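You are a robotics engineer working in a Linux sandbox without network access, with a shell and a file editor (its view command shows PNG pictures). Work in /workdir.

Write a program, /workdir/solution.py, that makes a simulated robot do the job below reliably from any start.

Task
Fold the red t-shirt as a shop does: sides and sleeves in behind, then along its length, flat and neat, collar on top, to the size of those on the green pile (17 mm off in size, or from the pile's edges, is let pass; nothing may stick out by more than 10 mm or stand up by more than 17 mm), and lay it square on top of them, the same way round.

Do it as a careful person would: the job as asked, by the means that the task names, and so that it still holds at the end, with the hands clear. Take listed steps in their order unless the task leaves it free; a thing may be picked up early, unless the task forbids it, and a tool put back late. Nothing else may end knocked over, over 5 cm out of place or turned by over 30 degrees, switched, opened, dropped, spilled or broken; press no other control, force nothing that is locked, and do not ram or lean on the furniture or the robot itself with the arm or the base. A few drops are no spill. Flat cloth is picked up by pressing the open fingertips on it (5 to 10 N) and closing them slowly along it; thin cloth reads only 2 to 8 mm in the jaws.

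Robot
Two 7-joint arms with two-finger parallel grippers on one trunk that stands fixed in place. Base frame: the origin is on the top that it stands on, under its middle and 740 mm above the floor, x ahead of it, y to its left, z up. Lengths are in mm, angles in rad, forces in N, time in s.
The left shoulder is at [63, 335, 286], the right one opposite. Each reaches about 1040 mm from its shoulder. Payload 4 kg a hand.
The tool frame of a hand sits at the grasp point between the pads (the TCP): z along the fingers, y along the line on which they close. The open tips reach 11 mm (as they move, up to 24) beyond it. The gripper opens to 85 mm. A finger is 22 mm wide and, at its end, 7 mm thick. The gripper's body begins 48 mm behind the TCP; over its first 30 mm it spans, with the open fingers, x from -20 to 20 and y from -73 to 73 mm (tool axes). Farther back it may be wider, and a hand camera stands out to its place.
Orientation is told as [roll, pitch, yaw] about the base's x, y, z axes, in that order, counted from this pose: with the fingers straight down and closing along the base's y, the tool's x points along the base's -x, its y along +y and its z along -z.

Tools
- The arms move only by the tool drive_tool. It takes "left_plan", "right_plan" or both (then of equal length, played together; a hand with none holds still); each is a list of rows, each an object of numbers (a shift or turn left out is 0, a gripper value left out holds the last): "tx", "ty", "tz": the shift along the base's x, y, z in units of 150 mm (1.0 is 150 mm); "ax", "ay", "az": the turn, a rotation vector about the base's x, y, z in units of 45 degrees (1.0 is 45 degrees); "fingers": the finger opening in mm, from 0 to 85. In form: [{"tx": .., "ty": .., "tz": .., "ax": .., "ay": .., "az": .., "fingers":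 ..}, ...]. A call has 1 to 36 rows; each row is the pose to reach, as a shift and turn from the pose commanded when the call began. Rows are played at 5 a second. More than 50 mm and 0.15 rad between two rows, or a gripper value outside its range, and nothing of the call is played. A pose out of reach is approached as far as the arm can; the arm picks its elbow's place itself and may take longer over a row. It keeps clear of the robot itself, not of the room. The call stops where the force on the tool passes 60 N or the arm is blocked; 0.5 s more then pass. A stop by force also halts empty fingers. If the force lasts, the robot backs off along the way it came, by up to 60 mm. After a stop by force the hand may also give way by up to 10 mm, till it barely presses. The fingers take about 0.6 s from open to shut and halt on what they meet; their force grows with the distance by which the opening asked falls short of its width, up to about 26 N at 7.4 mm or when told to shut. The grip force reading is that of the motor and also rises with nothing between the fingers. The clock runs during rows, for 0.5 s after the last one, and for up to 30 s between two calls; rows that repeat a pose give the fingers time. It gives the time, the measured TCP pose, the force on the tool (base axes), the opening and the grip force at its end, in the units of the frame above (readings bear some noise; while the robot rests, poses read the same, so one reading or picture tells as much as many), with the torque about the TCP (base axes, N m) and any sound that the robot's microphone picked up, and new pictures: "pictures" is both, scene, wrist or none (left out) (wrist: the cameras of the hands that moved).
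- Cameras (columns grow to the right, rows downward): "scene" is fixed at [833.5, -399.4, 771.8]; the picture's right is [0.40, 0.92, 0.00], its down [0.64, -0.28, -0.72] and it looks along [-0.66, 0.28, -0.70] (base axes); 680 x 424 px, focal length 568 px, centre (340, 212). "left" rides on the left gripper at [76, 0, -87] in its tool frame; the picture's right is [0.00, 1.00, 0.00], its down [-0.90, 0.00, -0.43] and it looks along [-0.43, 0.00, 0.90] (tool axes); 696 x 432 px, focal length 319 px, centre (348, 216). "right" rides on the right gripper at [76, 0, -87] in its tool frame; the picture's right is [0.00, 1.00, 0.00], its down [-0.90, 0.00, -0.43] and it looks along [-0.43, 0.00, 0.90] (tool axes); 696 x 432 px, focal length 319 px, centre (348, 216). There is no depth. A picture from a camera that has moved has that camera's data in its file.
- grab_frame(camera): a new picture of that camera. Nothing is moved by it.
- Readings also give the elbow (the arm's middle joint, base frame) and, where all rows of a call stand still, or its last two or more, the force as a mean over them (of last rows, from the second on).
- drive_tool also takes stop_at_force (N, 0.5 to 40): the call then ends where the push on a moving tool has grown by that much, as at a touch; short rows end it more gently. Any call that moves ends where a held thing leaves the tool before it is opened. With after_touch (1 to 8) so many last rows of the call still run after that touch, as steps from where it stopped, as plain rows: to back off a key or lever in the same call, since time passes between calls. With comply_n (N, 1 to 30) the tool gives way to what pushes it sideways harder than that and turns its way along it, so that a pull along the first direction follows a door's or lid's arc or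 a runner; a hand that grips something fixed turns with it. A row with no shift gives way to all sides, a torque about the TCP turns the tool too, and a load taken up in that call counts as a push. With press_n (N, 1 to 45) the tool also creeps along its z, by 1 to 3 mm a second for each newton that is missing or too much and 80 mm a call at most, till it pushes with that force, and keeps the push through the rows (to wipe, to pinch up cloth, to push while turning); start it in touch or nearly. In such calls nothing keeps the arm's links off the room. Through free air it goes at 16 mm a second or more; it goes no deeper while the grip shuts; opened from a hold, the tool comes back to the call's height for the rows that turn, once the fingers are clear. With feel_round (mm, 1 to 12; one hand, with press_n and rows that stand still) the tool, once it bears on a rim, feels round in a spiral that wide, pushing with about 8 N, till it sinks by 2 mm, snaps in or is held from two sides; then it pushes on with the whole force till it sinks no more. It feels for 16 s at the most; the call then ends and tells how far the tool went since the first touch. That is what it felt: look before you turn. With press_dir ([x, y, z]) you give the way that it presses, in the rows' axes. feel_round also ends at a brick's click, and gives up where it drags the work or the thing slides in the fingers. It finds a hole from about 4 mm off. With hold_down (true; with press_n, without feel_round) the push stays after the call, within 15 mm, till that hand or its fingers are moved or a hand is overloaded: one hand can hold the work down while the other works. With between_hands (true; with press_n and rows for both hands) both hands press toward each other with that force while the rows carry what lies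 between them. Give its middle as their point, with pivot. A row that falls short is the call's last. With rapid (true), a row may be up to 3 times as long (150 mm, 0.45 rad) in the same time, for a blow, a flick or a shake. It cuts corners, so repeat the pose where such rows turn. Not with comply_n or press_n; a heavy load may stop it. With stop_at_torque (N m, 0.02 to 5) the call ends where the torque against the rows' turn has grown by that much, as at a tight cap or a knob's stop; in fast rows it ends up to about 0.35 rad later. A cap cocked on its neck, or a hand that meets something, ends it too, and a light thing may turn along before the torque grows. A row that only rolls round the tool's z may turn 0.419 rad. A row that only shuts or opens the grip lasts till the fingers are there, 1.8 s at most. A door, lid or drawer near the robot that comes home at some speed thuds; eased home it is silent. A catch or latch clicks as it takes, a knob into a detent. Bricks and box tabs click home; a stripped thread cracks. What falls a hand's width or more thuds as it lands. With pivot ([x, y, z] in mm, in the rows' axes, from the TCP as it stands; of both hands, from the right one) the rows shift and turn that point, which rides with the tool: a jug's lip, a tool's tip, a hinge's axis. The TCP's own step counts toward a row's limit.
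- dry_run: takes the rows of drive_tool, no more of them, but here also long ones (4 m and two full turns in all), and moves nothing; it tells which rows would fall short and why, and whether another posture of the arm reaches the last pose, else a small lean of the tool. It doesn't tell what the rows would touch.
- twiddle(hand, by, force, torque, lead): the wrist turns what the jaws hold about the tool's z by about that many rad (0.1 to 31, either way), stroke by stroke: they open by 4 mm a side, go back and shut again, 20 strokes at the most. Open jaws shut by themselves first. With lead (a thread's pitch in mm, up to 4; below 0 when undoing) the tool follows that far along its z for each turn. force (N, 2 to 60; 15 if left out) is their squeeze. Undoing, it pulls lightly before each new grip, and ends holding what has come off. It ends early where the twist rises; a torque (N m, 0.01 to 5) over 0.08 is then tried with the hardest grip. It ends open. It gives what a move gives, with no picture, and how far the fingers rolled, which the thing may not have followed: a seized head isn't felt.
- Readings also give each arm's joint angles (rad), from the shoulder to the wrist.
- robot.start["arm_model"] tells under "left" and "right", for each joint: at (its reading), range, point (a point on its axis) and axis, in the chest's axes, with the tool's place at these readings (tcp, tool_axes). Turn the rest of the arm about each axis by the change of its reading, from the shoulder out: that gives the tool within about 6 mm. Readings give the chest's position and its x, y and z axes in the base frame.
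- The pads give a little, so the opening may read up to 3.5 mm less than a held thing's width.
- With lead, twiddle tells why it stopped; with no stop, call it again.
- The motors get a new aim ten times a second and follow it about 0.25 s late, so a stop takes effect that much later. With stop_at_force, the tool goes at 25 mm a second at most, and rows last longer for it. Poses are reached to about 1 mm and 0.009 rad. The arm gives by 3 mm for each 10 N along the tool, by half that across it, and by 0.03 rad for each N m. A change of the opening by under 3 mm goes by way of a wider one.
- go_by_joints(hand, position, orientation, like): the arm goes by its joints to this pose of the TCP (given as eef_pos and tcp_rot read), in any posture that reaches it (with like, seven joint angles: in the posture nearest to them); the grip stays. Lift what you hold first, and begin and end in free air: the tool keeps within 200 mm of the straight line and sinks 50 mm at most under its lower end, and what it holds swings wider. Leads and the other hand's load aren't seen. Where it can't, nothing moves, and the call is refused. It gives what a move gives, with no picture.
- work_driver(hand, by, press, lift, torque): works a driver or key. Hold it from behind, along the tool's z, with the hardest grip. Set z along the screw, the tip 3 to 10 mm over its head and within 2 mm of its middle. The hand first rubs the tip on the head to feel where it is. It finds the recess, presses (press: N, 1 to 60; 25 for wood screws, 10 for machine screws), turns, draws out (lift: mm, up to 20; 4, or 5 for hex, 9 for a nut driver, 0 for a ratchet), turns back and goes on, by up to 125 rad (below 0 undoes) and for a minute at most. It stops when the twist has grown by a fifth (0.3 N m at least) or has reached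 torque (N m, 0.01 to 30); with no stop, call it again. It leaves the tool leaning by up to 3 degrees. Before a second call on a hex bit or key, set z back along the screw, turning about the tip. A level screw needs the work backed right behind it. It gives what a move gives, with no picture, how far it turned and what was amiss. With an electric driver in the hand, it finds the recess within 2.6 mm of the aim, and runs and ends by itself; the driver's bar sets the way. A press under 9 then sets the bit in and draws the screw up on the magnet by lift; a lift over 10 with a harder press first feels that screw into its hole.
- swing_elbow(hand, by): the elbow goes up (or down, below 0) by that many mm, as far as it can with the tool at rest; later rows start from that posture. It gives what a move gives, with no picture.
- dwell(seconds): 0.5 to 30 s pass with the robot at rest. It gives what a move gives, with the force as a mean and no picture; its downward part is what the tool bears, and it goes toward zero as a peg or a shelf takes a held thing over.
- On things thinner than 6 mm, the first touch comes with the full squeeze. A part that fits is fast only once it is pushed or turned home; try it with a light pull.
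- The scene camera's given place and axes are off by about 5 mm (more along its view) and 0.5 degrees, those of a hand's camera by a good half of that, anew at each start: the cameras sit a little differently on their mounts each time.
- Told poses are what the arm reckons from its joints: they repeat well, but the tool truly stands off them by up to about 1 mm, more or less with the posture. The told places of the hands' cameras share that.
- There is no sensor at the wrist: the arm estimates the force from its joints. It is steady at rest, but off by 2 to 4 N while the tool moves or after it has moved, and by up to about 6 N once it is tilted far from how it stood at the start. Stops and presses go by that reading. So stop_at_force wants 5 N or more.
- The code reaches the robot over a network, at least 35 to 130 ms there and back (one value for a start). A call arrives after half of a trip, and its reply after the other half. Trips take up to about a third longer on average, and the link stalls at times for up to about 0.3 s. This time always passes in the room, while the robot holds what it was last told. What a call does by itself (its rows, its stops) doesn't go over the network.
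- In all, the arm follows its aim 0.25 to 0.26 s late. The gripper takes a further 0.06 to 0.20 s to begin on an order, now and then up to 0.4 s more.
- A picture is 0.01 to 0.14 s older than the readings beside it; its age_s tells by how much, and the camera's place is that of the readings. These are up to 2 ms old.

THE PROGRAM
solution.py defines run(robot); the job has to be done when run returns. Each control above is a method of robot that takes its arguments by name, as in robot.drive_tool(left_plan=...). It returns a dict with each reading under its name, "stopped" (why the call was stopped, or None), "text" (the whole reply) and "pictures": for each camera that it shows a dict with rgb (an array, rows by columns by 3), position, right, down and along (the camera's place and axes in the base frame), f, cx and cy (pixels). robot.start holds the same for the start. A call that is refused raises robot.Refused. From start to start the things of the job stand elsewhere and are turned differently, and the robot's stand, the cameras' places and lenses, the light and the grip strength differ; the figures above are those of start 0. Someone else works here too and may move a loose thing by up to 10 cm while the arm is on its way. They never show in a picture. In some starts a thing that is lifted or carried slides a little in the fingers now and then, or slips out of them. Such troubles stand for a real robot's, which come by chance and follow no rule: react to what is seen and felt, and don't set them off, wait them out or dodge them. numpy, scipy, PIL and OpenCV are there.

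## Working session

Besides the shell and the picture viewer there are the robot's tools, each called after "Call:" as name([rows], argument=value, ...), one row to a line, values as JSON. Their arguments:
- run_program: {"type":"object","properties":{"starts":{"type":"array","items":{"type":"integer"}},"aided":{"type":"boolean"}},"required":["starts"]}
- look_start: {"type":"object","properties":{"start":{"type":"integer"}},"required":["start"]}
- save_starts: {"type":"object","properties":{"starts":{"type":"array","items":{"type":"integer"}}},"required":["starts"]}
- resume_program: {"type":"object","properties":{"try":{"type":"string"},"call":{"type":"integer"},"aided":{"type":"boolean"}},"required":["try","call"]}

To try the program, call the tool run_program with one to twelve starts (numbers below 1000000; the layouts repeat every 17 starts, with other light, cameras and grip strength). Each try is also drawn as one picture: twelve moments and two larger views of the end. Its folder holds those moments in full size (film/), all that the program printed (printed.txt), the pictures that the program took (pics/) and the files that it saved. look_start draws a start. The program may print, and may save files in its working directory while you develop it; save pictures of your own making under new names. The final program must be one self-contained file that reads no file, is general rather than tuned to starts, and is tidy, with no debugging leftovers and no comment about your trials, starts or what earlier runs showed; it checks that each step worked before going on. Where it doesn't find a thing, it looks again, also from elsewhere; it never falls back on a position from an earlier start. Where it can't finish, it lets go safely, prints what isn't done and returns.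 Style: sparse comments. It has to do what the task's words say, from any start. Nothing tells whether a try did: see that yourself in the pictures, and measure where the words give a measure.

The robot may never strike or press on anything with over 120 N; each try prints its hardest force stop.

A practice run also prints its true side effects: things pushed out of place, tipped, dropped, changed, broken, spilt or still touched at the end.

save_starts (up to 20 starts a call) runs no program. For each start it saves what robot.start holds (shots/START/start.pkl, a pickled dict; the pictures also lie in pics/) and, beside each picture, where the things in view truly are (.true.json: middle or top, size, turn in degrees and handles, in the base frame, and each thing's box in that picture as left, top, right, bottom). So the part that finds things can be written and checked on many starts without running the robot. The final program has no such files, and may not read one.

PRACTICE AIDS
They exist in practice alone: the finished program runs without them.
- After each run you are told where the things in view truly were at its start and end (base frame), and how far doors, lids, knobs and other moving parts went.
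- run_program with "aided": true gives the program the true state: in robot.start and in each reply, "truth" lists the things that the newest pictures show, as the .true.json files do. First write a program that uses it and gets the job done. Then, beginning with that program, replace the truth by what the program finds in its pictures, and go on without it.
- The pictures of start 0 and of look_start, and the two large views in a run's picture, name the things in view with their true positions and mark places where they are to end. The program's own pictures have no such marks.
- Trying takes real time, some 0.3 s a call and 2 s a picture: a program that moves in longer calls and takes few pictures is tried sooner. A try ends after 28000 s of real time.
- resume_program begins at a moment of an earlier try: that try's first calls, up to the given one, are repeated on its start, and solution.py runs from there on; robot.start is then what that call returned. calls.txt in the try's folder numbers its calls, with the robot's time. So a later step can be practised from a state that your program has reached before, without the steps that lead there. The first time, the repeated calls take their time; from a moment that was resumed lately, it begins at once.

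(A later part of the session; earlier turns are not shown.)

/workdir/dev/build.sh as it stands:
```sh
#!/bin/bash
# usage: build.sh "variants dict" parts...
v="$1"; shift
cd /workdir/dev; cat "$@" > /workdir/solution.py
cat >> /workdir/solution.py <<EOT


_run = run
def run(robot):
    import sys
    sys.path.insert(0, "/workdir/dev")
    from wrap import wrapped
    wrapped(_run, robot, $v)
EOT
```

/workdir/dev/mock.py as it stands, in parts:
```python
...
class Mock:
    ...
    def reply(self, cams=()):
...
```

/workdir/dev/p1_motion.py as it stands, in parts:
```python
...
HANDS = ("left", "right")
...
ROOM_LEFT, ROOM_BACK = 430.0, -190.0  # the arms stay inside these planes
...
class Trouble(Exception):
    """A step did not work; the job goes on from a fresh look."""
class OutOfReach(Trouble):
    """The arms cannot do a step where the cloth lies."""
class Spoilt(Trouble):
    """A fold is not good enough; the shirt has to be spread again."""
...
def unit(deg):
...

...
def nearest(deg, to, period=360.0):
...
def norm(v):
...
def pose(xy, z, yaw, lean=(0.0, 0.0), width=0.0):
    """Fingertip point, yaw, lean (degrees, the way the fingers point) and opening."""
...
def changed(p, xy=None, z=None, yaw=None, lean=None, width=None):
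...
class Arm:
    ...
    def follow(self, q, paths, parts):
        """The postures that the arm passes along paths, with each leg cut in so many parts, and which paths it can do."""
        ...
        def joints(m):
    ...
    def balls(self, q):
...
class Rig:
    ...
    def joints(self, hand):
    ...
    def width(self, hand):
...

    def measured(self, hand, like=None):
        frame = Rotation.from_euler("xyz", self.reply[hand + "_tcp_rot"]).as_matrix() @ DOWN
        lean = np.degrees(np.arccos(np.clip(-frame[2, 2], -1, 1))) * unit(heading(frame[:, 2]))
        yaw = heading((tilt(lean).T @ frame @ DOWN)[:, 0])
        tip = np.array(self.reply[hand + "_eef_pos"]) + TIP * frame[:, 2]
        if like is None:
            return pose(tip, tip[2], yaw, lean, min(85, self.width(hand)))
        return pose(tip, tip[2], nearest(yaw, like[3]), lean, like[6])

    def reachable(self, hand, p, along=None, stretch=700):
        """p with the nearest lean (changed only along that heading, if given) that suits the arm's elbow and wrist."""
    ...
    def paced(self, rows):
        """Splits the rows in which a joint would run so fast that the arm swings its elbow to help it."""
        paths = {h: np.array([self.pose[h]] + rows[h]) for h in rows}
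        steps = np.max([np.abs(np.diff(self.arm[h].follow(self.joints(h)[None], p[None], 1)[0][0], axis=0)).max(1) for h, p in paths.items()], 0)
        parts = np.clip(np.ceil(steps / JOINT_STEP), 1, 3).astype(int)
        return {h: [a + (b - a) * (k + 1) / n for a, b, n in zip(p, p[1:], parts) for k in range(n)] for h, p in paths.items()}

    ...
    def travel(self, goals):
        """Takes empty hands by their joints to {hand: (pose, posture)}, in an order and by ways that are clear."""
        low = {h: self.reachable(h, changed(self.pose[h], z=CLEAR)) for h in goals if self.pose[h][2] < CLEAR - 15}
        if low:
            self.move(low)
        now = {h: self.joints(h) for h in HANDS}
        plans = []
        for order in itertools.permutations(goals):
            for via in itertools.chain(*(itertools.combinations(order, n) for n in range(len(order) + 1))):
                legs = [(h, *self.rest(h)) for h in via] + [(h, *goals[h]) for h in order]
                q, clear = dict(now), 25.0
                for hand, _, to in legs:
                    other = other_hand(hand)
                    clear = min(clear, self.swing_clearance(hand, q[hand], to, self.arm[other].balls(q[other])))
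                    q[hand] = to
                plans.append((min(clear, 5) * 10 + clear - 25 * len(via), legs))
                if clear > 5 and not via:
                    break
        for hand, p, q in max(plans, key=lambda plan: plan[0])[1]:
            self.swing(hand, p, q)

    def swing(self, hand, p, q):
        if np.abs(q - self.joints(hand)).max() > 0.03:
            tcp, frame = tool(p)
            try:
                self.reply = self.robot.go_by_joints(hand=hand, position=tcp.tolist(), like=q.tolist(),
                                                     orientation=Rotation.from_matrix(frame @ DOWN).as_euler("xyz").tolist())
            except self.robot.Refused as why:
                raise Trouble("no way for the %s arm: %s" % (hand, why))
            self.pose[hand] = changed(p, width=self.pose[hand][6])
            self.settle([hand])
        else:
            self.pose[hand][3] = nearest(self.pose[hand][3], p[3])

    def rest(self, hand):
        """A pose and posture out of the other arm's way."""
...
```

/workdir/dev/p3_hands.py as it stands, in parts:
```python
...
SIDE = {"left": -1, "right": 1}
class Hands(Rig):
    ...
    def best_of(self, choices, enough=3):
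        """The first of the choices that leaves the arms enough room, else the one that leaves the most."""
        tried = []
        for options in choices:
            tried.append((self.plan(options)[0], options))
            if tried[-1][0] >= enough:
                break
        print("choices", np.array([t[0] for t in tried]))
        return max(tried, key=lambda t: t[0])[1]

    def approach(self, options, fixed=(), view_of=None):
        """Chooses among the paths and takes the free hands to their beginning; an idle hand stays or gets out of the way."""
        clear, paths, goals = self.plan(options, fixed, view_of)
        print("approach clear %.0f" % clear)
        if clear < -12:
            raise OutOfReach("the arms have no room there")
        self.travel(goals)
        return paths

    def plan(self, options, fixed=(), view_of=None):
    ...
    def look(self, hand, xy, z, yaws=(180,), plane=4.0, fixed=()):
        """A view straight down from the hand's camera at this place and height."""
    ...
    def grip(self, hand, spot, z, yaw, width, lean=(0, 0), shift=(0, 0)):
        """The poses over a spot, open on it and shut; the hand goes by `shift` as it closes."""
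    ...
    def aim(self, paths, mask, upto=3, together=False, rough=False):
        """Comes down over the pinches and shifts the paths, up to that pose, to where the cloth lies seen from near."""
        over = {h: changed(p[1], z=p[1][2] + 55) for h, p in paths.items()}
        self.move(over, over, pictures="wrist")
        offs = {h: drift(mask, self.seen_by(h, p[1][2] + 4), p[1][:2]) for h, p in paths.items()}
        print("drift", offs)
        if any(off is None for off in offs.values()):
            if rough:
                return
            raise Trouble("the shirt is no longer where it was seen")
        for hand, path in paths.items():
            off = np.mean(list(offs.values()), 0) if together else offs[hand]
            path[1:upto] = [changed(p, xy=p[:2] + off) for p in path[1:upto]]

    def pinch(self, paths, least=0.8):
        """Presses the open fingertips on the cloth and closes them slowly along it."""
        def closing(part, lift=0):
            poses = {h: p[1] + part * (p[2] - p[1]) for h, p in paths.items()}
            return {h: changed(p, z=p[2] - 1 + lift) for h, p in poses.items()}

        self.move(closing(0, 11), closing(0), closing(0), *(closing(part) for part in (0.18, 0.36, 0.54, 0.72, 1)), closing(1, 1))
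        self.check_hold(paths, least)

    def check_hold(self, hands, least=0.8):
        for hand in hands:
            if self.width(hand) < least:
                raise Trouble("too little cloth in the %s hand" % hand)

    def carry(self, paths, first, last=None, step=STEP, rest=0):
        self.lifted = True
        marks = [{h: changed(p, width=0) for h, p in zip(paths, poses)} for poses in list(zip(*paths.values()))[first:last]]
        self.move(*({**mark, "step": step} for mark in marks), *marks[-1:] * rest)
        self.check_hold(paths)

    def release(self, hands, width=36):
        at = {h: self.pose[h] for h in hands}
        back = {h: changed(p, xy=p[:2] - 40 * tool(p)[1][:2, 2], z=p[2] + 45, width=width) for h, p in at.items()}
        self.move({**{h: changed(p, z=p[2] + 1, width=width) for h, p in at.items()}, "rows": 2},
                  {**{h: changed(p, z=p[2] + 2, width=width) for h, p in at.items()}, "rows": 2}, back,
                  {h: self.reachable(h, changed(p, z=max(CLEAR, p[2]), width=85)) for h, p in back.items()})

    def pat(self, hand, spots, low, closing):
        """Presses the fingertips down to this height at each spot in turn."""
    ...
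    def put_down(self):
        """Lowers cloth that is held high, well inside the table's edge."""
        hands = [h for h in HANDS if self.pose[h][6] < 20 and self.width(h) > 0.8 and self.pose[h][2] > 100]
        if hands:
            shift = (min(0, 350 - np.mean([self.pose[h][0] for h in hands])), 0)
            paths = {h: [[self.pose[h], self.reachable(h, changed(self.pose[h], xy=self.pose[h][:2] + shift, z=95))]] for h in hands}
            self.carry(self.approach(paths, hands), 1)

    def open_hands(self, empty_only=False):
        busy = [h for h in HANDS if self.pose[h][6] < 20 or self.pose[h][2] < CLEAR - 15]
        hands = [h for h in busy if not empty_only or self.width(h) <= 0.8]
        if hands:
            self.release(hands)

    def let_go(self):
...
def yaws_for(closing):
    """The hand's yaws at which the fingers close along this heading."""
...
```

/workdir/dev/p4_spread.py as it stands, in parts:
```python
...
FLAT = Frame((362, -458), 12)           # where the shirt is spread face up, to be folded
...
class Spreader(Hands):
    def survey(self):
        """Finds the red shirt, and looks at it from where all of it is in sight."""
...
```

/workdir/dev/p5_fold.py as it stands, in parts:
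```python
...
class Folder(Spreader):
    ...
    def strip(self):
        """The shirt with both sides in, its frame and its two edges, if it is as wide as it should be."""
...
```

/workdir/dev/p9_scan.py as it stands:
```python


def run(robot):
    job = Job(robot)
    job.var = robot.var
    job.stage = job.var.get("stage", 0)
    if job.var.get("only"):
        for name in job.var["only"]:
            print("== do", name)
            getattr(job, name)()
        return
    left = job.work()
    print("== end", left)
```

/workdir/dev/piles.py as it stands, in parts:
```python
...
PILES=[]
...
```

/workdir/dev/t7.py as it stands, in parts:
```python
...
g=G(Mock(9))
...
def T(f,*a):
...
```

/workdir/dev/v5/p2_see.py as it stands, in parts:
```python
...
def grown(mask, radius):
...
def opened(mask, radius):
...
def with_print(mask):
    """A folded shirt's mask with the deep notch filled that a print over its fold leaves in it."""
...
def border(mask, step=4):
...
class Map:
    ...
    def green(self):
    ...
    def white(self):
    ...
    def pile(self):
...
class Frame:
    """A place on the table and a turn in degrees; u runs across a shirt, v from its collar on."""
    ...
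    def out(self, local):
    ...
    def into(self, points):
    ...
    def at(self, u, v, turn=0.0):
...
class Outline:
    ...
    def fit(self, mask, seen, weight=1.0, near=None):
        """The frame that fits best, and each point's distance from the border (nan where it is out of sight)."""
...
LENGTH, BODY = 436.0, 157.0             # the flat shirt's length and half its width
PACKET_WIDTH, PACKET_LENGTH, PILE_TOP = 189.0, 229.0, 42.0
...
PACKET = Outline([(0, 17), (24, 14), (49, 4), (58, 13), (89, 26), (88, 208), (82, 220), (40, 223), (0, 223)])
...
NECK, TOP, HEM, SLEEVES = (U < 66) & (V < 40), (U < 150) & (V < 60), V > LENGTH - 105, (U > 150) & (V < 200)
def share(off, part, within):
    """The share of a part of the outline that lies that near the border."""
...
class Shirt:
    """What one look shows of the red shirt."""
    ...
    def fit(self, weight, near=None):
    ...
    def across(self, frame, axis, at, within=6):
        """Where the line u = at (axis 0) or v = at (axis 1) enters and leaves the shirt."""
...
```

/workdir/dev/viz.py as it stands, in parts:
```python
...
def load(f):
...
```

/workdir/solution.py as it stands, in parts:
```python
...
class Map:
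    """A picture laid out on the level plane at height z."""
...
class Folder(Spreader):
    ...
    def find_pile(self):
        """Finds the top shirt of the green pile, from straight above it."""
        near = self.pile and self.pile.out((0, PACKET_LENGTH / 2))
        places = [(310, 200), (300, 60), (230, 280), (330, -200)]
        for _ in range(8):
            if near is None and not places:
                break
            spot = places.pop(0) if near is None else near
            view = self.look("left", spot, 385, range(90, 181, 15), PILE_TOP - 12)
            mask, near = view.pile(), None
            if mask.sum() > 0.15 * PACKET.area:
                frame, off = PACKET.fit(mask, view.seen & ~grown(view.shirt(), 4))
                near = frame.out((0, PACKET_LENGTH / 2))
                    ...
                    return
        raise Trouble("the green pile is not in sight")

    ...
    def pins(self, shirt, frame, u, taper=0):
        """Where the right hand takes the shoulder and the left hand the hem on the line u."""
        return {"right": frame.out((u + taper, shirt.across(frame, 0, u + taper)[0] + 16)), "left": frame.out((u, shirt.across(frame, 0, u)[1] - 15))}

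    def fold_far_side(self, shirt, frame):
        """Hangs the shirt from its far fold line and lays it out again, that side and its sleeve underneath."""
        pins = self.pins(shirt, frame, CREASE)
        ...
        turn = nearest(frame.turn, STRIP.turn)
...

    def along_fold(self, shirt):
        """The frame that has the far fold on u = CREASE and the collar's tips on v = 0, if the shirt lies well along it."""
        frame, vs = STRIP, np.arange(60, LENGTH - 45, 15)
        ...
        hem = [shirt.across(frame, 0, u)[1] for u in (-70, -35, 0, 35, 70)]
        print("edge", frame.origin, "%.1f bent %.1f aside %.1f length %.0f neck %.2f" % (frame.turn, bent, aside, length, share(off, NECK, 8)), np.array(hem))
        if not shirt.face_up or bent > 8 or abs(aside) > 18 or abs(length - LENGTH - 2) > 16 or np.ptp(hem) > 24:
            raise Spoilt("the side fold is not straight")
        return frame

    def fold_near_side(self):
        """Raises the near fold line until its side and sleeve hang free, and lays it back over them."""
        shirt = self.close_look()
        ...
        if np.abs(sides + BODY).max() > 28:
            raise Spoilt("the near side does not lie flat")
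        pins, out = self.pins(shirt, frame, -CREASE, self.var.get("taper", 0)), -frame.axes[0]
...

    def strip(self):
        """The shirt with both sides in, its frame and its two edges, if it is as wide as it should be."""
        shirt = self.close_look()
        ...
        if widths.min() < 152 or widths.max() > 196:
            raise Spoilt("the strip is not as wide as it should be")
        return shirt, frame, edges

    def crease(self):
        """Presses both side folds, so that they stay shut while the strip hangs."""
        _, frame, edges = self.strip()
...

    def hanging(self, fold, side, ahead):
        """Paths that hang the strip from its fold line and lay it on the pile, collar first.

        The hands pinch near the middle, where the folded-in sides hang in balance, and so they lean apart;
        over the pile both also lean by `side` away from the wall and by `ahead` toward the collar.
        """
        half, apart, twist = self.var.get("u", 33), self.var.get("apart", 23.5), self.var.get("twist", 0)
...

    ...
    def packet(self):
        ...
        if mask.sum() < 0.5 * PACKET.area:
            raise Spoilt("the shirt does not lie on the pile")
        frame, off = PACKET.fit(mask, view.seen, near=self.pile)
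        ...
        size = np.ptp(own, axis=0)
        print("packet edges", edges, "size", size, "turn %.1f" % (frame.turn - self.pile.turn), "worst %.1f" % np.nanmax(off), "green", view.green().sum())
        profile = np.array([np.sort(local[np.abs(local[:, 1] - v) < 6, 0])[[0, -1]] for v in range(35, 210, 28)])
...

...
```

```bash
cd /workdir/dev; cat > t19.py <<'E'
import sys,re
for d in sys.argv[1:]:
    stage=None; out=[]; nxt=0
    for l in open(d+'/log.txt'):
        if l.startswith('== do'): stage=l[6:].strip()
        if l.startswith('drift'): nxt=2; continue
        if l.startswith('== trouble'): nxt=0
        if nxt and l.startswith('#'):
            w=re.findall(r'w(\S+/\d+)',l)
            if stage in('fold_far_side','fold_near_side','fold_and_stack'):
                out.append((stage[5:9]+' ' if nxt==2 else '>')+','.join(w))
            nxt-=1
    print(d[-7:],'  '.join(out))
E
python3 t19.py ../runs/030_start* ../runs/03[123]_start3
```

```text
_start0 far_ 4.3/8,4.9/7  >4.3/8,4.3/6  near 3.5/26,4.1/26  >3.5/26,4.1/26  and_ 4.9/25,6.7/17  >4.3/26,6.1/15
_start1 far_ 4.0/14,4.0/15  >4.0/14,4.0/15  near 4.0/15,4.0/9  >3.2/40,4.0/8  and_ 6.8/25,4.3/40  and_ 5.9/22,5.9/22  >5.2/40,5.2/39
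start10 far_ 4.8/7,4.0/8  >4.8/8,3.5/8  near 4.0/25,4.8/4  >4.0/25,4.8/4  and_ 6.5/8,3.5/24  far_ 4.0/8,4.5/7  >4.0/8,4.0/6  near 4.0/8,3.5/7  >4.0/8,3.5/7  and_ 7.5/12,8.0/11  >6.8/10,6.8/8
start11 far_ 3.9/9,3.6/36  >3.9/8,3.6/36  far_ 3.9/9,4.5/8  >3.9/9,3.9/8  near 3.9/11,3.3/36  >3.9/12,3.3/36  and_ 4.5/36,4.8/35  >3.9/36,4.8/36
_start2 far_ 3.8/14,4.5/11  >3.8/14,4.5/10  near 3.8/11,3.8/12  >3.8/11,3.5/12  and_ 4.5/37,5.9/19  >3.8/38,4.9/38
_start3 far_ 4.0/23,3.1/31  >4.0/23,3.1/30  near 4.4/6,4.0/8  >4.4/6,4.0/8  and_ 6.1/22,6.1/20  >5.7/22,5.7/19
_start4 far_ 4.0/11,4.0/30  >4.0/11,4.0/30  near 4.0/7,3.6/8  >4.0/7,3.6/8  far_ 4.0/8,4.3/8  >4.0/8,4.0/9  near 4.0/8,4.0/8  >4.0/8,4.0/8  and_ 6.8/10,7.6/14  >6.5/8,6.8/12
_start5 far_ 4.0/11,3.6/13  >4.0/10,3.6/13  near 4.0/11,4.0/10  >4.0/11,4.0/9  and_ 7.2/15,6.5/18  >6.5/12,5.1/33
_start6 far_ 3.3/38,3.3/25  >3.3/38,3.3/25  near 4.0/18,4.0/13  >3.6/38,4.0/14  and_ 5.9/18,5.9/19  >5.0/37,5.3/38
_start7 far_ 3.2/34,4.0/13  >3.2/34,4.0/12  near 4.0/11,4.0/10  >4.0/11,4.0/10  far_ 3.2/34,4.0/11  >3.2/34,4.0/10  near 3.6/34,3.6/12  >3.2/33,3.6/13  and_ 4.4/34,6.0/22  and_ 6.0/20,6.4/22  >5.2/34,6.0/20
_start8 far_ 3.6/23,3.6/23  >3.6/23,3.6/23  near 4.0/23,4.4/7  >3.6/22,4.4/7  and_ 6.4/12,6.0/11  >6.0/11,4.4/23
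_start9 far_ 3.6/10,4.0/9  >3.6/9,4.0/9  near 4.0/12,4.0/14  >4.0/11,4.0/14  and_ 5.2/44,5.9/21  >4.9/44,5.2/44
_start3 and_ 5.2/31,6.3/20  >4.8/31,5.7/18
_start3 and_ 6.7/20,6.1/18  >6.1/19,5.2/31
_start3 
```

```bash
cd /workdir/runs; for d in 030_start* 022_start* 021_start*; do echo -n "$d: "; grep "^pile" $d/log.txt | awk '{printf "%s %s %s | ", $2,$3,substr($4,1,5)}' | cut -c1-200; echo; done | head -24; grep -h "^drift" 030_start*/log.txt | grep -c None;  grep -B3 "^drift.*None" 030_start*/log.txt | grep -v "   T" | cut -c1-170 | grep drift
```

```text
030_start0: [299.2 253.3] 245.3 | [298.6 251.7] 245.6 | [298.3 250.8] 245.6 | 

030_start1: [325.4 261.4] 280.5 | [324.8 260.2] 280.7 | [324.6 260.3] 280.7 | [325. 260.1] 280.7 | [324.7 260.4] 280.7 | 

030_start10: [319.8 200.9] 290.8 | [319.8 201.2] 290.8 | [319.8 201.1] 290.7 | [319.6 200.9] 290.9 | 

030_start11: [301.9 266.3] 297.0 | [302.1 267.1] 297.2 | [302.1 267.1] 297.2 | [302.3 267.2] 297.2 | [302.2 267.4] 297.2 | 

030_start2: [314.1 271.8] 259.6 | [313.7 270.9] 260.1 | [313.7 271. ] | 

030_start3: [326.5 127.9] 271.9 | [325.7 127.9] 271.9 | [325.9 128.2] 271.9 | 

030_start4: [330.8 141.6] 252.8 | [331.3 141.5] 253.0 | [331.4 142. ] | 

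030_start5: [290.9 258.4] 239.7 | [289.3 259.4] 240.0 | [289.5 259.5] 240.0 | [289.6 259.5] 240.0 | [289.5 259.5] 239.9 | 

030_start6: [375.8 181.3] 245.7 | [377.5 180.1] 245.7 | [377.9 180.3] 245.7 | 

030_start7: [270.4 181.3] 254.0 | [269.6 180.9] 253.9 | [269.4 180.9] 253.9 | [269.2 181. ] | 

030_start8: [307.4 190.4] 284.1 | [307.5 190.6] 284.0 | 

030_start9: [326.4 224.9] 264.8 | [326.8 225.6] 264.9 | 

4
030_start0/log.txt:drift {'right': None}
030_start1/log.txt:drift {'left': None, 'right': array([-3., -3.])}
030_start11/log.txt:drift {'left': None, 'right': array([0., 0.])}
030_start11/log.txt:drift {'left': None, 'right': array([0., 0.])}
```

```bash
cd /workdir/dev; mkdir -p v6; cp p1_motion.py p2_see.py p3_hands.py p4_spread.py p5_fold.py p6_job.py v6/; python3 - <<'E'
import re
def sub(f, a, b):
    s=open(f).read(); assert s.count(a)==1,(f,a,s.count(a)); open(f,'w').write(s.replace(a,b))
# motion: wall guard, detour after a refusal
sub('p1_motion.py','''        steps = np.max([np.abs(np.diff(self.arm[h].follow(self.joints(h)[None], p[None], 1)[0][0], axis=0)).max(1) for h, p in paths.items()], 0)
''','''        postures = {h: self.arm[h].follow(self.joints(h)[None], p[None], 1)[0][0] for h, p in paths.items()}
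        for hand, qs in postures.items():
            reach = self.arm[hand].balls(qs)[:, 1:, (1, 3)].sum(-1).max(1)
            if reach.max() > max(ROOM_LEFT + 15, reach[0] + 1):
                raise OutOfReach("the %s arm would come too near the wall" % hand)
        steps = np.max([np.abs(np.diff(qs, axis=0)).max(1) for qs in postures.values()], 0)
''')
sub('p1_motion.py','''            self.swing(hand, p, q)

    def swing(self, hand, p, q):
''','''            if not (self.swing(hand, p, q) or self.swing(hand, *self.rest(hand)) and self.swing(hand, p, q)):
                raise OutOfReach("the %s arm finds no way" % hand)

    def swing(self, hand, p, q):
        """Goes by the joints to a pose and posture; False where the robot finds no way."""
''')
sub('p1_motion.py','''            except self.robot.Refused as why:
                raise Trouble("no way for the %s arm: %s" % (hand, why))
''','''            except self.robot.Refused:
                print("== refused", hand)  #dev
                return False
''')
sub('p1_motion.py','''            self.pose[hand][3] = nearest(self.pose[hand][3], p[3])
''','''            self.pose[hand][3] = nearest(self.pose[hand][3], p[3])
        return True
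''')
sub('p1_motion.py','''    def measured(self, hand, like=None):''','''    def thickness(self, hand):
        """The opening plus what the squeeze takes off it."""
        return self.width(hand) + 0.04 * self.reply[hand + "_finger_force"]

    def measured(self, hand, like=None):''')
# hands
sub('p3_hands.py','''        print("choices", np.array([t[0] for t in tried]))''','''        print("choices", np.array([t[0] for t in tried]))  #dev''')
sub('p3_hands.py','''        print("approach clear %.0f" % clear)''','''        print("approach clear %.0f" % clear)  #dev''')
sub('p3_hands.py','''        print("drift", offs)
        if any(off is None for off in offs.values()):
            if rough:
                return
            raise Trouble("the shirt is no longer where it was seen")
        for hand, path in paths.items():
            off = np.mean(list(offs.values()), 0) if together else offs[hand]
''','''        print("drift", offs)  #dev
        found = [off for off in offs.values() if off is not None]
        if len(found) < (1 if together else len(paths)):
            if rough:
                return
            raise Trouble("the shirt is no longer where it was seen")
        for hand, path in paths.items():
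            off = np.mean(found, 0) if together else offs[hand]
''')
sub('p3_hands.py','''    def pinch(self, paths, least=0.8):''','''    def pinch(self, paths):''')
sub('p3_hands.py','''        self.check_hold(paths, least)

    def check_hold(self, hands, least=0.8):
        for hand in hands:
            if self.width(hand) < least:
                raise Trouble("too little cloth in the %s hand" % hand)
''','''        self.check_hold(paths)

    def holds(self, hand):
        return self.pose[hand][6] < 20 and self.width(hand) > 0.8

    def check_hold(self, hands):
        for hand in hands:
            if not self.holds(hand):
                raise Trouble("no cloth in the %s hand" % hand)
''')
sub('p3_hands.py','''if self.pose[h][6] < 20 and self.width(h) > 0.8 and self.pose[h][2] > 100]''','''if self.holds(h) and self.pose[h][2] > 100]''')
sub('p3_hands.py','''if not empty_only or self.width(h) <= 0.8]''','''if not (empty_only and self.holds(h))]''')
E
cat > p5_fold.py <<'E'


# ---------------------------------------------------------------- folding

CREASE = 86.0                           # from the shirt's middle line to a side fold
FOLD = 226.0                            # from the collar's tips to the fold across
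TAUT = 10.0                             # the hands draw a fold line out by this much
FOUR_PLY = 5.5                          # least thickness of a pinch that has the folded-in side too
STRIP = Frame((393, -452), 3)           # where the shirt lies once its sides are in
ALONG = np.arange(50, 411, 45)          # places along the strip


class Folder(Spreader):
    pile_view = None

    def find_pile(self):
        """Finds the top shirt of the green pile, from straight above it."""
        near = self.pile and self.pile.out((0, PACKET_LENGTH / 2))
        places = [(310, 200), (300, 60), (230, 280), (330, -200)]
        for _ in range(8):
            if near is None and not places:
                break
            spot = places.pop(0) if near is None else near
            view = self.look("left", spot, 385, range(90, 181, 15), PILE_TOP - 12)
            mask, near = view.pile(), None
            if mask.sum() > 0.15 * PACKET.area:
                frame, off = PACKET.fit(mask, view.seen & ~grown(view.shirt(), 4))
                near = frame.out((0, PACKET_LENGTH / 2))
                print("pile", near, frame.turn, (off < 8).mean(), mask.sum() / PACKET.area)  #dev
                if norm(near - spot) < 30 and (off < 8).mean() > 0.7:
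                    self.pile, self.pile_view = frame, (spot, 385, [self.pose["left"][3]])
                    return
        raise Trouble("the green pile is not in sight")

    def close_look(self):
        return Shirt(self.look("right", (324, -225), 510, plane=7))

    def pins(self, shirt, frame, u):
        """Where the right hand takes the shoulder and the left hand the hem on the line u."""
        shoulder, hem = shirt.across(frame, 0, u)
        return {"right": frame.out((u, shoulder + 16)), "left": frame.out((u, hem - 15))}

    def fold_far_side(self, shirt, frame):
        """Hangs the shirt from its far fold line and lays it out again, that side and its sleeve underneath."""
        pins = self.pins(shirt, frame, CREASE - self.var.get("deeper", 6))
        middle, span = (pins["left"] + pins["right"]) / 2, norm(pins["left"] - pins["right"]) + TAUT
        turn = nearest(frame.turn, STRIP.turn)
        end, out = STRIP.out((CREASE - 16, 31 + span / 2)), STRIP.axes[0]
        stations = [(middle - 10 * out, 60, turn, 0), (middle - 70 * out, 240, turn, 0)]
        stations += [(end - back * out, z, STRIP.turn + more, lean) for back, z, more, lean in
                     ((255, 365, 5, 0), (255, 335, 5, 0), (235, 245, 4, 5), (163, 160, 3, 10), (80, 75, 1, 15), (25, 24, 0, 20), (0, 13, 0, 20))]
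        paths = self.approach({h: [self.grip(h, pins[h], 0, yaw, 40) +
                                   [self.reachable(h, pose(c - SIDE[h] * span / 2 * unit(a + 90), z, yaw + a - turn, -lean * out)) for c, z, a, lean in stations]
                                   for yaw in yaws_for(turn)] for h in HANDS})
        self.aim(paths, shirt.mask, None)
        self.pinch(paths)
        self.carry(paths, 3, 6, rest=4)
        self.carry(paths, 6, step=35)
        self.release(HANDS, 30)

    def along_fold(self, shirt):
        """The frame that has the far fold on u = CREASE and the collar's tips on v = 0, if the shirt lies well along it."""
        frame, vs = STRIP, np.arange(60, LENGTH - 45, 15)
        for _ in range(3):
            frame = frame.at(0, frame.into(shirt.border)[:, 1].min())
            edge = np.array([shirt.across(frame, 1, v)[1] for v in vs])
            slope, u = np.polyfit(vs, edge, 1)
            frame = frame.at(u - CREASE, 0, -np.degrees(np.arctan(slope)))
        neck, off = shirt.fit(NECK + 1e-3, frame)
        bent, aside, length = np.abs(edge - u - slope * vs).max(), frame.into(neck.origin)[0], frame.into(shirt.border)[:, 1].max()
        hem = [shirt.across(frame, 0, u)[1] for u in (-70, -35, 0, 35, 70)]
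        print("edge", frame.origin, "%.1f bent %.1f aside %.1f length %.0f neck %.2f" % (frame.turn, bent, aside, length, share(off, NECK, 8)), np.array(hem))  #dev
        if not shirt.face_up or bent > 8 or abs(aside) > 18 or abs(length - LENGTH - 2) > 16 or np.ptp(hem) > 24:
            raise Spoilt("the side fold is not straight")
        return frame

    def fold_near_side(self):
        """Raises the near fold line until its side and sleeve hang free, and lays it back over them."""
        shirt = self.close_look()
        frame = self.along_fold(shirt)
        sides = np.array([shirt.across(frame, 1, v)[0] for v in range(220, 410, 30)])
        print("sides", sides)  #dev
        if np.abs(sides + BODY).max() > 28:
            raise Spoilt("the near side does not lie flat")
        pins, out = self.pins(shirt, frame, -CREASE), -frame.axes[0]
        stations = ((35, 55, 0), (80, 125, 0), (160, 172, 0), (155, 150, 0), (100, 108, 8), (55, 55, 16), (28, 22, 22), (17, 14, 22))
        paths = self.approach({h: [self.grip(h, pins[h], 0, yaw, 40, shift=-19 * out) +
                                   [self.reachable(h, pose(pins[h] - back * out - SIDE[h] * TAUT / 2 * frame.axes[1], z, yaw, -lean * out)) for back, z, lean in stations]
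                                   for yaw in yaws_for(frame.turn)] for h in HANDS})
        self.aim(paths, shirt.mask, None)
        self.pinch(paths)
        self.carry(paths, 3, 6, step=35, rest=4)
        self.carry(paths, 6, step=25)
        self.release(HANDS, 30)

    def strip(self):
        """The shirt with both sides in, its frame and its two edges, if it is as wide as it should be."""
        shirt = self.close_look()
        frame = self.along_fold(shirt)
        edges = np.array([shirt.across(frame, 1, v) for v in ALONG])
        widths = edges[:, 1] - edges[:, 0]
        print("widths", np.array([widths]))  #dev
        if widths.min() < 152 or widths.max() > 196:
            raise Spoilt("the strip is not as wide as it should be")
        return shirt, frame, edges

    def crease(self):
        """Presses both side folds, so that they stay shut while the strip hangs."""
        _, frame, edges = self.strip()
        near, far = (frame.out(np.c_[edges[:, k] + inset, ALONG]) for k, inset in enumerate((10, -10)))
        self.pat("right", np.vstack([far[::-1], near]), 1, frame.turn + 90)

    def hanging(self, fold, early, late, ahead):
        """Paths that hang the strip from its fold line and lay it on the pile, collar first.

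        The hands pinch near the middle, where the folded-in sides hang in balance, and so they lean apart. Over the pile
        both lean by `ahead` toward the collar, and away from the wall: by `early` as the collar lands, by `late` at the end.
        """
        half, apart = self.var.get("u", 31), self.var.get("apart", 24.7)
        goal = Frame(self.pile.out((0, PACKET_LENGTH - 23)), nearest(self.pile.turn, fold.turn))
        over, way, high = goal.out((0, -213)), goal.axes[1], PILE_TOP + 255
        stations = [(fold.origin, z, fold.turn, 0, 0) for z in (60, 170, high)]
        stations += [(fold.origin + (t ** 2, t) * (over - fold.origin), high, fold.turn + t * (goal.turn - fold.turn), t * ahead, t * early)
                     for t in (0.2, 0.4, 0.6, 0.8, 1)]
        stations += [(goal.out((0, -back)), PILE_TOP + z, goal.turn, lean, early + t * (late - early)) for back, z, lean, t in
                     ((213, 220, ahead, 0), (175, 183, ahead, 0.1), (115, 118, ahead, 0.6), (50, 50, 20, 1), (15, 26, 20, 1), (0, 20, 20, 1))]
        return {h: [self.grip(h, fold.out((s * half, 0)), 3, yaw, 44, -s * apart * fold.axes[0]) +
                    [self.reachable(h, pose(c + s * half * unit(a), z, yaw + a - fold.turn, -lean * way - (s * apart + side) * unit(a)))
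                     for c, z, a, lean, side in stations] for yaw in yaws_for(fold.turn + 90)] for h, s in SIDE.items()}

    def fold_and_stack(self):
        self.find_pile()
        shirt, frame, edges = self.strip()
        fold = frame.at(edges[ALONG < 300].mean(), FOLD)
        sides = ((0, 0), (0, 10), (0, 20), (8, 16), (0, 30), (8, 30), (16, 30), (28, 30))
        paths = self.approach(self.best_of((self.hanging(fold, *side, ahead) for side in sides for ahead in (28, 20)), 5))
        self.aim(paths, shirt.mask & ~shirt.view.white(), together=True)
        self.pinch(paths)
        for hand, path in paths.items():
            if self.thickness(hand) < FOUR_PLY:
                print("== again", hand)  #dev
                self.pinch({hand: [changed(p, xy=p[:2] + 7 * SIDE[hand] * fold.axes[0], z=p[2] - 1) for p in path]})
                if self.thickness(hand) < FOUR_PLY:
                    raise Trouble("the %s hand did not get both layers" % hand)
        self.carry(paths, 3, 9, step=40)
        self.carry(paths, 9, 11, step=30, rest=6)
        self.carry(paths, 11, step=25)
        self.release(HANDS, 34)

    def packet(self):
        """The folded shirt's border in the pile's frame, and the area of the pile that it leaves bare."""
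        view = self.look("left", *self.pile_view, PILE_TOP + 15)
        mask = with_print(view.shirt())
        if mask.sum() < 0.5 * PACKET.area:
            raise Spoilt("the shirt does not lie on the pile")
        local = self.pile.into(border(mask, 2)[0])
        edges = np.r_[local.min(0), local.max(0)] - (-PACKET_WIDTH / 2, 0, PACKET_WIDTH / 2, PACKET_LENGTH)  #dev
        frame, off = PACKET.fit(mask, view.seen, near=self.pile)  #dev
        print("packet edges", edges, "size", np.ptp(local, axis=0), "turn %.1f" % (frame.turn - self.pile.turn), "green", view.green().sum())  #dev
        profile = np.array([np.sort(local[np.abs(local[:, 1] - v) < 6, 0])[[0, -1]] for v in range(35, 210, 28)])  #dev
        print("profile", np.array([profile[:, 0]]).round(), np.array([profile[:, 1]]).round(), np.diff(profile).T.round())  #dev
        return local, opened(view.green(), 3).sum()

    def smooth(self):
        """Pats the packet flat, along its middle and then along its sides."""
        local = self.packet()[0]
        vs = np.array(self.var.get("vs", (45, 83, 121, 159, 200)))
        edges = np.array([np.sort(local[np.abs(local[:, 1] - v) < 25, 0])[[0, -1]] for v in vs]) + (18, -18)
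        lines = [np.c_[edges @ (1 - t, t), vs][::(-1) ** k] for k, t in enumerate(self.var.get("ts", (0.66, 0.34, 0, 1)))]
        self.pat("left", self.pile.out(np.vstack(lines)), PILE_TOP + self.var.get("low", 6), self.pile.turn + 90)
E
cat > p6_job.py <<'E'


# ---------------------------------------------------------------- the job

class Job(Folder):
    STAGES = ("spread", "fold_near_side", "crease", "fold_and_stack", "smooth", "check")

    def __init__(self, robot):
        super().__init__(robot)
        self.stage, self.lays, self.misses = 0, [], 0

    def ways(self, shirt):
        """The steps that suit the shirt as it lies, the best first."""
        since_heap = len(list(itertools.takewhile(lambda way: way != self.by_far_ends, self.lays[::-1])))
        if shirt.area > 0.32 and self.misses < 2:
            whole, off = shirt.fit(1.0)
            top, top_off = shirt.fit(0.1 + TOP + NECK)
            hem, hem_off = shirt.fit(0.1 + HEM)
            body, shoulders, bottom = share(off, ~SLEEVES, 10), share(top_off, TOP, 12), share(hem_off, HEM, 12)
            shoulders *= abs(nearest(top.turn - whole.turn, 0)) < 20
            bottom *= abs(nearest(hem.turn - whole.turn, 0)) < 10
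            print("area %.2f body %.2f neck %.2f top %.2f hem %.2f up %d" % (shirt.area, body, share(top_off, NECK, 7), shoulders, bottom, shirt.face_up), whole.origin, round(whole.turn % 360))  #dev
            in_place = shirt.face_up and abs(nearest(whole.turn - FLAT.turn, 0)) < 35
            if in_place and body > 0.88 and shoulders > 0.93 and bottom > 0.87 and share(top_off, NECK, 7) > 0.8:
                yield self.fold_far_side, shirt.fit(~SLEEVES + 0.01, whole)[0]
            if since_heap < 8:
                last = self.lays[-1:]
                if bottom > 0.89 and (last == [self.by_shoulders] or shoulders < 0.93 and last != [self.by_hem]):
                    yield self.by_hem, hem
                if self.lays[-2:] != [self.by_shoulders] * 2 and (shoulders > 0.92 or shoulders > 0.7 and body > 0.55):
                    yield self.by_shoulders, top
                if bottom > 0.89:
                    yield self.by_hem, hem
        yield self.by_far_ends, self.lays.count(self.by_far_ends) + self.misses

    def spread(self):
        """Lays the shirt out once more; True when it lay flat and its first side is folded in."""
        if self.pile is None:
            self.find_pile()
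        shirt = self.survey()
        for way, how in self.ways(shirt):
            print("== do", way.__name__)  #dev
            try:
                way(shirt, how)
            except OutOfReach as trouble:
                print("== skip", trouble)  #dev
                if self.lifted:
                    raise
            else:
                self.lays = [] if way == self.fold_far_side else self.lays + [way]
                return way == self.fold_far_side
        raise Trouble("no part of the shirt is in reach")

    def check(self):
        self.packet()

    def work(self):
        """Goes through the stages; returns the one that could not be done, or None."""
        for _ in range(self.var.get("n", 45)):
            self.lifted = False
            try:
                if self.stage:  #dev
                    print("== do", self.STAGES[self.stage])  #dev
                self.stage += getattr(self, self.STAGES[self.stage])() is not False
                self.misses = 0
            except Trouble as trouble:
                print("== trouble", trouble)
                self.misses += 1
                if self.stage and (self.lifted or isinstance(trouble, Spoilt) or self.misses > 3):
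                    self.stage, self.misses = 0, 0
                self.let_go()
            if self.stage == len(self.STAGES):
                return None
        return self.STAGES[self.stage]


def run(robot):
    job = Job(robot)
    job.var = robot.var
    job.stage = job.var.get("stage", 0)
    print("== end", job.work())
E
./build.sh "{}" $(cat parts)
cat > t16.py <<'E'
exec(open('t7.py').read().split("for up in")[0])
S.print=lambda *a: None
sides = ((0, 0), (0, 10), (0, 20), (8, 16), (0, 30), (8, 30), (16, 30), (28, 30))
for s,c,yaw,_ in PILES:
    g.pile=Frame(c,yaw+180).at(0,-114.5); print(s,c,yaw,end=' ')
    out=[]
    for side in sides:
        for ahead in (28,20):
            cl=g.plan(g.hanging(STRIP.at(0,FOLD),*side,ahead))[0]; out.append('%.0f'%cl)
            if cl>=5: break
        if cl>=5: break
    print(side,ahead,' '.join(out),end=' | ')
    g.packet=lambda: (PACKET.points,0)
    T(g.smooth)
E
time python3 t16.py
```

```text
0 [302.0, 251.0] 65.0 (8, 16) 28 -16 -36 -16 -36 -16 -36 11 | smooth
  clear 24  0.7s
1 [326.0, 261.0] 100.0 (16, 30) 28 -89 -89 -58 -54 -57 -52 -19 -13 -57 -52 -16 -11 9 | smooth
  clear 26  0.4s
3 [326.0, 131.0] 91.0 (0, 0) 28 13 | smooth
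  clear 27  0.4s
4 [328.0, 141.0] 73.0 (0, 0) 28 13 | smooth
  clear 27  0.4s
6 [375.0, 181.0] 66.0 (0, 0) 28 12 | smooth
  clear 45  0.4s
7 [268.0, 183.0] 74.0 (0, 0) 28 13 | smooth
  clear 24  0.8s
8 [303.0, 195.0] 104.0 (0, 10) 28 -35 -35 5 | smooth
  clear 27  0.4s
9 [324.0, 226.0] 85.0 (8, 16) 28 -16 -22 -16 -22 -16 -22 12 | smooth
  clear 26  0.3s
10 [322.0, 205.0] 110.0 (0, 20) 20 -60 -60 -10 -10 -2 10 | smooth
  clear 27  0.3s
11 [301.0, 268.0] 117.0 (16, 30) 28 -137 -137 -90 -90 -65 -49 -61 -61 -61 -44 -28 -10 6 | smooth
  clear 24  0.7s
12 [273.0, 222.0] 90.0 (8, 16) 28 -18 -18 -15 -17 -15 -17 12 | smooth
  clear 23  0.7s
13 [377.0, 149.0] 85.0 (0, 0) 28 13 | smooth
  clear 41  0.3s
14 [308.0, 216.0] 121.0 (8, 30) 28 -92 -92 -47 -47 -12 -2 -19 -19 -8 -2 8 | smooth
  clear 27  0.3s
15 [329.0, 129.0] 83.0 (0, 0) 28 13 | smooth
  clear 29  0.4s
16 [345.0, 271.0] 85.0 (16, 30) 28 -61 -67 -61 -67 -61 -67 -19 -25 -61 -67 -19 -25 9 | smooth
  clear 24  0.8s
real	1m16.908s
user	1m12.460s
sys	0m3.847s
```

```bash
cd /workdir/dev; cat viz.py | head -50; cat t12.py; cat > t20.py <<'E'
import sys,glob,re; sys.path.insert(0,'/workdir')
import viz, numpy as np, cv2
from solution import *
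np.set_printoptions(precision=0,suppress=True,linewidth=200)
for d in sys.argv[1:]:
    L=open(d+'/log.txt').read().split('\n')
    pile=None; ch=None; st=None; wd=None; asd=None
    for l in L:
        if l.startswith('== do'): st=l[6:]
        m=re.match(r'pile \[(.*?)\] (\S+)',l)
        if m: c=np.array(m[1].split(),float); pile=Frame(c,float(m[2])).at(0,-114.5)
        if l.startswith('choices') and st=='fold_and_stack': ch=len(l[9:-1].split())
        if l.startswith('widths'): wd=np.array(l[9:-2].split(),float)
        if l.startswith('edge'): asd=l.split('aside')[1].split()[0]
    fs=[f for f in sorted(glob.glob(d+'/pics/*left.png')) if abs(viz.load(f)['position'][2]-385)<12 and viz.load(f)['along'][2]<-.97]
    p=viz.load(fs[-1]); 
    view=Map(p,PILE_TOP+15,np.zeros(p['rgb'].shape[:2],np.uint8)); mask=with_print(view.shirt()); local=pile.into(border(mask,2)[0])
    prof=np.array([np.sort(local[np.abs(local[:,1]-v)<6,0])[[0,-1]] for v in (40,80,120,160,195)])
    print(d[-7:],'choice',ch,'aside',asd,'strip',wd[[0,1,2,4,6,8]],'centre',prof.mean(1),'width',np.diff(prof).T[0],'v',np.array([local[:,1].min(),local[:,1].max()]))
E
python3 t20.py ../runs/030_start{0,1,2,3,4,5,6,7,8,9,10,11} ../runs/03[12]_start3; grep -n "best_of((self.hanging" ../runs/030_start0/solution.py
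```

```text
import json, sys, numpy as np, cv2
from PIL import Image
sys.path.insert(0,'/workdir')
def load(f):
    j=json.load(open(f.replace('.png','.json')))
    return j
def pic(f):
    j=load(f); p={k:np.array(j[k]) if isinstance(j[k],list) else j[k] for k in j}
    p['rgb']=np.array(Image.open(f).convert('RGB')); return p
def top(f, z=3, box=(60,560,-480,80), scale=2, grid=50):
    """top view: up = +x, left = +y"""
    p=pic(f)
    xs=np.arange(box[1],box[0],-1/scale); ys=np.arange(box[3],box[2],-1/scale)
    x,y=np.meshgrid(xs,ys,indexing='ij')
    v=np.stack([x,y,np.full(x.shape,z)],-1)-p['position']; d=np.maximum(v@p['along'],1e-3)
    u=(p['cx']+p['f']*(v@p['right'])/d-.5).astype(np.float32); w=(p['cy']+p['f']*(v@p['down'])/d-.5).astype(np.float32)
    im=cv2.remap(p['rgb'],u,w,cv2.INTER_CUBIC).copy()
    px=lambda q:(int(round((box[3]-q[1])*scale)),int(round((box[1]-q[0])*scale)))
    if grid:
        for gx in range(-100,700,grid):
            for gy in range(-700,600,grid):
                cv2.drawMarker(im,px((gx,gy)),(0,255,255),cv2.MARKER_CROSS,5,1)
        for gx in range(-100,700,100): cv2.putText(im,str(gx),(2,px((gx,0))[1]),0,.4,(0,0,255),1)
        for gy in range(-700,600,100): cv2.putText(im,str(gy),(px((0,gy))[0]-12,im.shape[0]-3),0,.4,(0,0,255),1)
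    cv2.putText(im,f.split('runs/')[-1].replace('/pics',''),(2,12),0,.4,(255,255,0),1)
    return im,px
def sheet(ims,cols,out='/tmp/m.png'):
    h=max(i.shape[0] for i in ims); w=max(i.shape[1] for i in ims); rows=-(-len(ims)//cols)
    W=np.zeros((h*rows,w*cols,3),np.uint8)
    for k,i in enumerate(ims): W[h*(k//cols):h*(k//cols)+i.shape[0],w*(k%cols):w*(k%cols)+i.shape[1]]=i
    Image.fromarray(W).save(out)
if __name__=='__main__':
    cols,scale=int(sys.argv[1]),float(sys.argv[2])
    sheet([top(f,scale=scale)[0] for f in sys.argv[3:]],cols)
import sys,glob,re; sys.path.insert(0,'/workdir')
import viz, numpy as np, cv2, solution as S
from solution import *
from t9 import mapof
np.set_printoptions(precision=0,suppress=True,linewidth=200)
ims=[]
for d in sys.argv[1:]:
    log=open(d+'/log.txt').read()
    m=re.findall(r'pile \[(.*?)\] (\S+)',log)[-1]; c=np.array(m[0].split(),float); pile=Frame(c,float(m[1])).at(0,-114.5)
    f=sorted(glob.glob(d+'/pics/*left.png'))[-1]
    v=mapof(f,60); mask=with_print(v.shirt()); loc=pile.into(border(mask,2)[0])
    vs=np.arange(25,220,30)
    e=np.array([[loc[abs(loc[:,1]-x)<4,0].min(),loc[abs(loc[:,1]-x)<4,0].max()] for x in vs])
    print(d[-10:],'lo',e[:,0],'hi',e[:,1],'w',np.diff(e).T[0],'v',np.array([loc[:,1].min(),loc[:,1].max()]))
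    print('    strip',np.array(re.findall(r'widths \[\[(.*?)\]\]',log)[-1].split(),float))
    g=np.stack(np.meshgrid(np.arange(-130,130,.8),np.arange(-30,260,.8)),-1)
    p=pile.out(g)-ORIGIN; im=cv2.remap(v.rgb,p[...,1].astype('f'),p[...,0].astype('f'),cv2.INTER_CUBIC)[:,::-1]
    im=np.clip(im*1.25,0,255).astype(np.uint8).copy()
    cv2.rectangle(im,(int(35.5/.8),int(30/.8)),(int(224.5/.8),int(259/.8)),(0,255,0),1); cv2.putText(im,d[-10:],(2,12),0,.4,(255,255,0),1); ims.append(im)
viz.sheet(ims,min(len(ims),4 if len(ims)!=6 else 3))
989:        paths = self.approach(self.best_of((self.hanging(fold, side, ahead) for side in (8, 16, 0, 24, 32) for ahead in (28, 20)), 5))Traceback (most recent call last):
  File "/workdir/dev/t20.py", line 17, in <module>
    view=Map(p,PILE_TOP+15,np.zeros(p['rgb'].shape[:2],np.uint8)); mask=with_print(view.shirt()); local=pile.into(border(mask,2)[0])
                                    ~^^^^^^^
KeyError: 'rgb'
```

```bash
cd /workdir/dev; sed -i 's/p=viz.load(fs\[-1\])/p=viz.pic(fs[-1])/' t20.py; python3 t20.py ../runs/030_start{0,1,2,3,4,5,6,7,8,9,10,11} ../runs/03[12]_start3
```

```text
_start0 choice 1 aside -6.1 strip [178. 185. 185. 186. 179. 180.] centre [-5. -6. -5.  2.  5.] width [205. 210. 207. 198. 196.] v [ -9. 223.]
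_start1 choice 7 aside -1.3 strip [176. 172. 170. 175. 179. 180.] centre [-12. -11. -10.  -9.  -5.] width [210. 203. 194. 188. 183.] v [  5. 237.]
_start2 choice 3 aside -5.2 strip [172. 170. 170. 175. 178. 183.] centre [ -9. -12. -12.  -9.  -7.] width [201. 201. 194. 183. 174.] v [  2. 225.]
_start3 choice 1 aside 4.8 strip [186. 184. 179. 177. 180. 186.] centre [-10.  -8.  -4.  -1.   2.] width [195. 194. 185. 177. 175.] v [ -3. 222.]
_start4 choice 1 aside 3.1 strip [190. 187. 183. 180. 181. 183.] centre [-7. -6. -6. -4. -0.] width [201. 202. 198. 192. 184.] v [  1. 228.]
_start5 choice 3 aside -3.9 strip [174. 173. 174. 178. 180. 185.] centre [-18. -15. -12.  -7.  -1.] width [193. 196. 188. 180. 177.] v [ -0. 225.]
_start6 choice 1 aside 3.1 strip [179. 177. 173. 179. 180. 182.] centre [-6. -5. -3. -0.  1.] width [200. 196. 188. 179. 176.] v [ -2. 224.]
_start7 choice 1 aside 1.6 strip [183. 184. 182. 174. 178. 174.] centre [-10.  -6.  -4.  -2.   1.] width [193. 198. 195. 187. 184.] v [  3. 228.]
_start8 choice 1 aside -5.7 strip [175. 173. 172. 176. 179. 182.] centre [-6. -7. -6. -5. -4.] width [201. 199. 190. 179. 175.] v [ -1. 226.]
_start9 choice 1 aside -4.5 strip [167. 167. 168. 175. 178. 184.] centre [-3. -3. -4. -6. -3.] width [185. 182. 179. 175. 169.] v [ -1. 229.]
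start10 choice 3 aside 5.2 strip [174. 174. 173. 175. 178. 179.] centre [-14. -12.  -9.  -5.  -0.] width [210. 207. 198. 185. 179.] v [ -6. 225.]
start11 choice 10 aside 2.7 strip [164. 168. 168. 171. 168. 185.] centre [-11. -12. -11.  -9.  -7.] width [199. 204. 200. 189. 177.] v [ -6. 226.]
_start3 choice 1 aside 4.7 strip [186. 184. 179. 177. 180. 186.] centre [-5. -2. -1.  1.  4.] width [198. 196. 188. 183. 176.] v [ -2. 223.]
_start3 choice 10 aside 4.9 strip [186. 184. 178. 176. 180. 186.] centre [-3. -0.  1.  4.  6.] width [191. 192. 186. 178. 172.] v [ -1. 220.]
```

```bash
cd /workdir/dev; python3 - <<'E'
def sub(f, a, b):
    s=open(f).read(); assert s.count(a)==1,(f,a,s.count(a)); open(f,'w').write(s.replace(a,b))
sub('p5_fold.py','''        both lean by `ahead` toward the collar, and away from the wall: by `early` as the collar lands, by `late` at the end.
''','''        both lean by `ahead` toward the collar, and away from the wall: by `early` as the collar lands, by `late` at the end.
        The cloth hangs the way the fingers point, so the hands keep a little to the other side.
''')
sub('p5_fold.py','''        over, way, high = goal.out((0, -213)), goal.axes[1], PILE_TOP + 255
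''','''        first, last = min(4 + 0.5 * early, 13), 0.22 * late - 1
        over, way, high = goal.out((first, -213)), goal.axes[1], PILE_TOP + 255
''')
sub('p5_fold.py','''(goal.out((0, -back)), PILE_TOP + z''','''(goal.out((first + t * (last - first), -back)), PILE_TOP + z''')
sub('p5_fold.py','''sides = ((0, 0), (0, 10), (0, 20), (8, 16), (0, 30), (8, 30), (16, 30), (28, 30))''','''sides = ((0, 0), (0, 10), (6, 12), (6, 20), (12, 20), (8, 30), (16, 30), (28, 30))''')
E
sed -i 's/^sides = .*/sides = ((0, 0), (0, 10), (6, 12), (6, 20), (12, 20), (8, 30), (16, 30), (28, 30))/' t16.py
./build.sh "{'all':{'only':['fold_and_stack','smooth','packet']}}" $(cat parts) p9_scan.py; python3 t16.py | grep -v "^  clear" | cut -c1-110
```

```text
0 [302.0, 251.0] 65.0 (6, 12) 28 -13 -33 -13 -33 11 | smooth
1 [326.0, 261.0] 100.0 (12, 20) 28 -90 -90 -55 -50 -24 -24 -20 -14 12 | smooth
3 [326.0, 131.0] 91.0 (0, 0) 28 13 | smooth
4 [328.0, 141.0] 73.0 (0, 0) 28 13 | smooth
6 [375.0, 181.0] 66.0 (0, 0) 28 12 | smooth
7 [268.0, 183.0] 74.0 (0, 0) 28 13 | smooth
8 [303.0, 195.0] 104.0 (0, 10) 28 -36 -36 9 | smooth
9 [324.0, 226.0] 85.0 (6, 12) 28 -12 -18 -12 -18 12 | smooth
10 [322.0, 205.0] 110.0 (6, 20) 28 -61 -61 -9 -9 2 2 9 | smooth
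11 [301.0, 268.0] 117.0 (16, 30) 28 -138 -138 -89 -89 -79 -79 -38 -38 -38 -38 -21 -3 6 | smooth
12 [273.0, 222.0] 90.0 (6, 12) 28 -19 -19 -11 -13 13 | smooth
13 [377.0, 149.0] 85.0 (0, 0) 28 13 | smooth
14 [308.0, 216.0] 121.0 (8, 30) 28 -93 -93 -46 -46 -36 -36 3 -1 3 3 8 | smooth
15 [329.0, 129.0] 83.0 (0, 0) 28 13 | smooth
16 [345.0, 271.0] 85.0 (12, 20) 28 -57 -63 -57 -63 -23 -29 -23 -29 12 | smooth
```

Call:
resume_program(try="030_start3", call=68, aided=true)

```text
start 3: the program ran to its end; ended at 411 s after 27 calls; force stops 0; side effects: none; picture: runs/034_start3/film.png
truly, at the start (base frame, mm): red t-shirt middle [243.0, -129.0, 26.0], its own corners (two of the hem, then the upper outer ends) [[224.0, -130.0, 1.0], [278.0, -169.0, 1.0], [313.0, -193.0, 5.0], [153.0, -89.0, 1.0]], the middle of its top edge [290.0, -234.0, 1.0], 24% lying open; folded t-shirt middle [326.0, 131.0, 31.0], turned 91.0 degrees; folded t-shirt middle [316.0, 127.0, 10.0], turned 89.0 degrees
truly, at the end (base frame, mm): red t-shirt middle [328.0, 126.0, 53.0], its own corners (two of the hem, then the upper outer ends) [[257.0, 105.0, 44.0], [249.0, 156.0, 46.0], [260.0, 106.0, 56.0], [309.0, 135.0, 58.0]], the middle of its top edge [213.0, 116.0, 43.0], 30% lying open; folded t-shirt middle [326.0, 131.0, 31.0], turned 91.0 degrees; folded t-shirt middle [316.0, 127.0, 10.0], turned 89.0 degrees; battery cover middle [147.0, -550.0, 16.0], turned 180.0 degrees
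```

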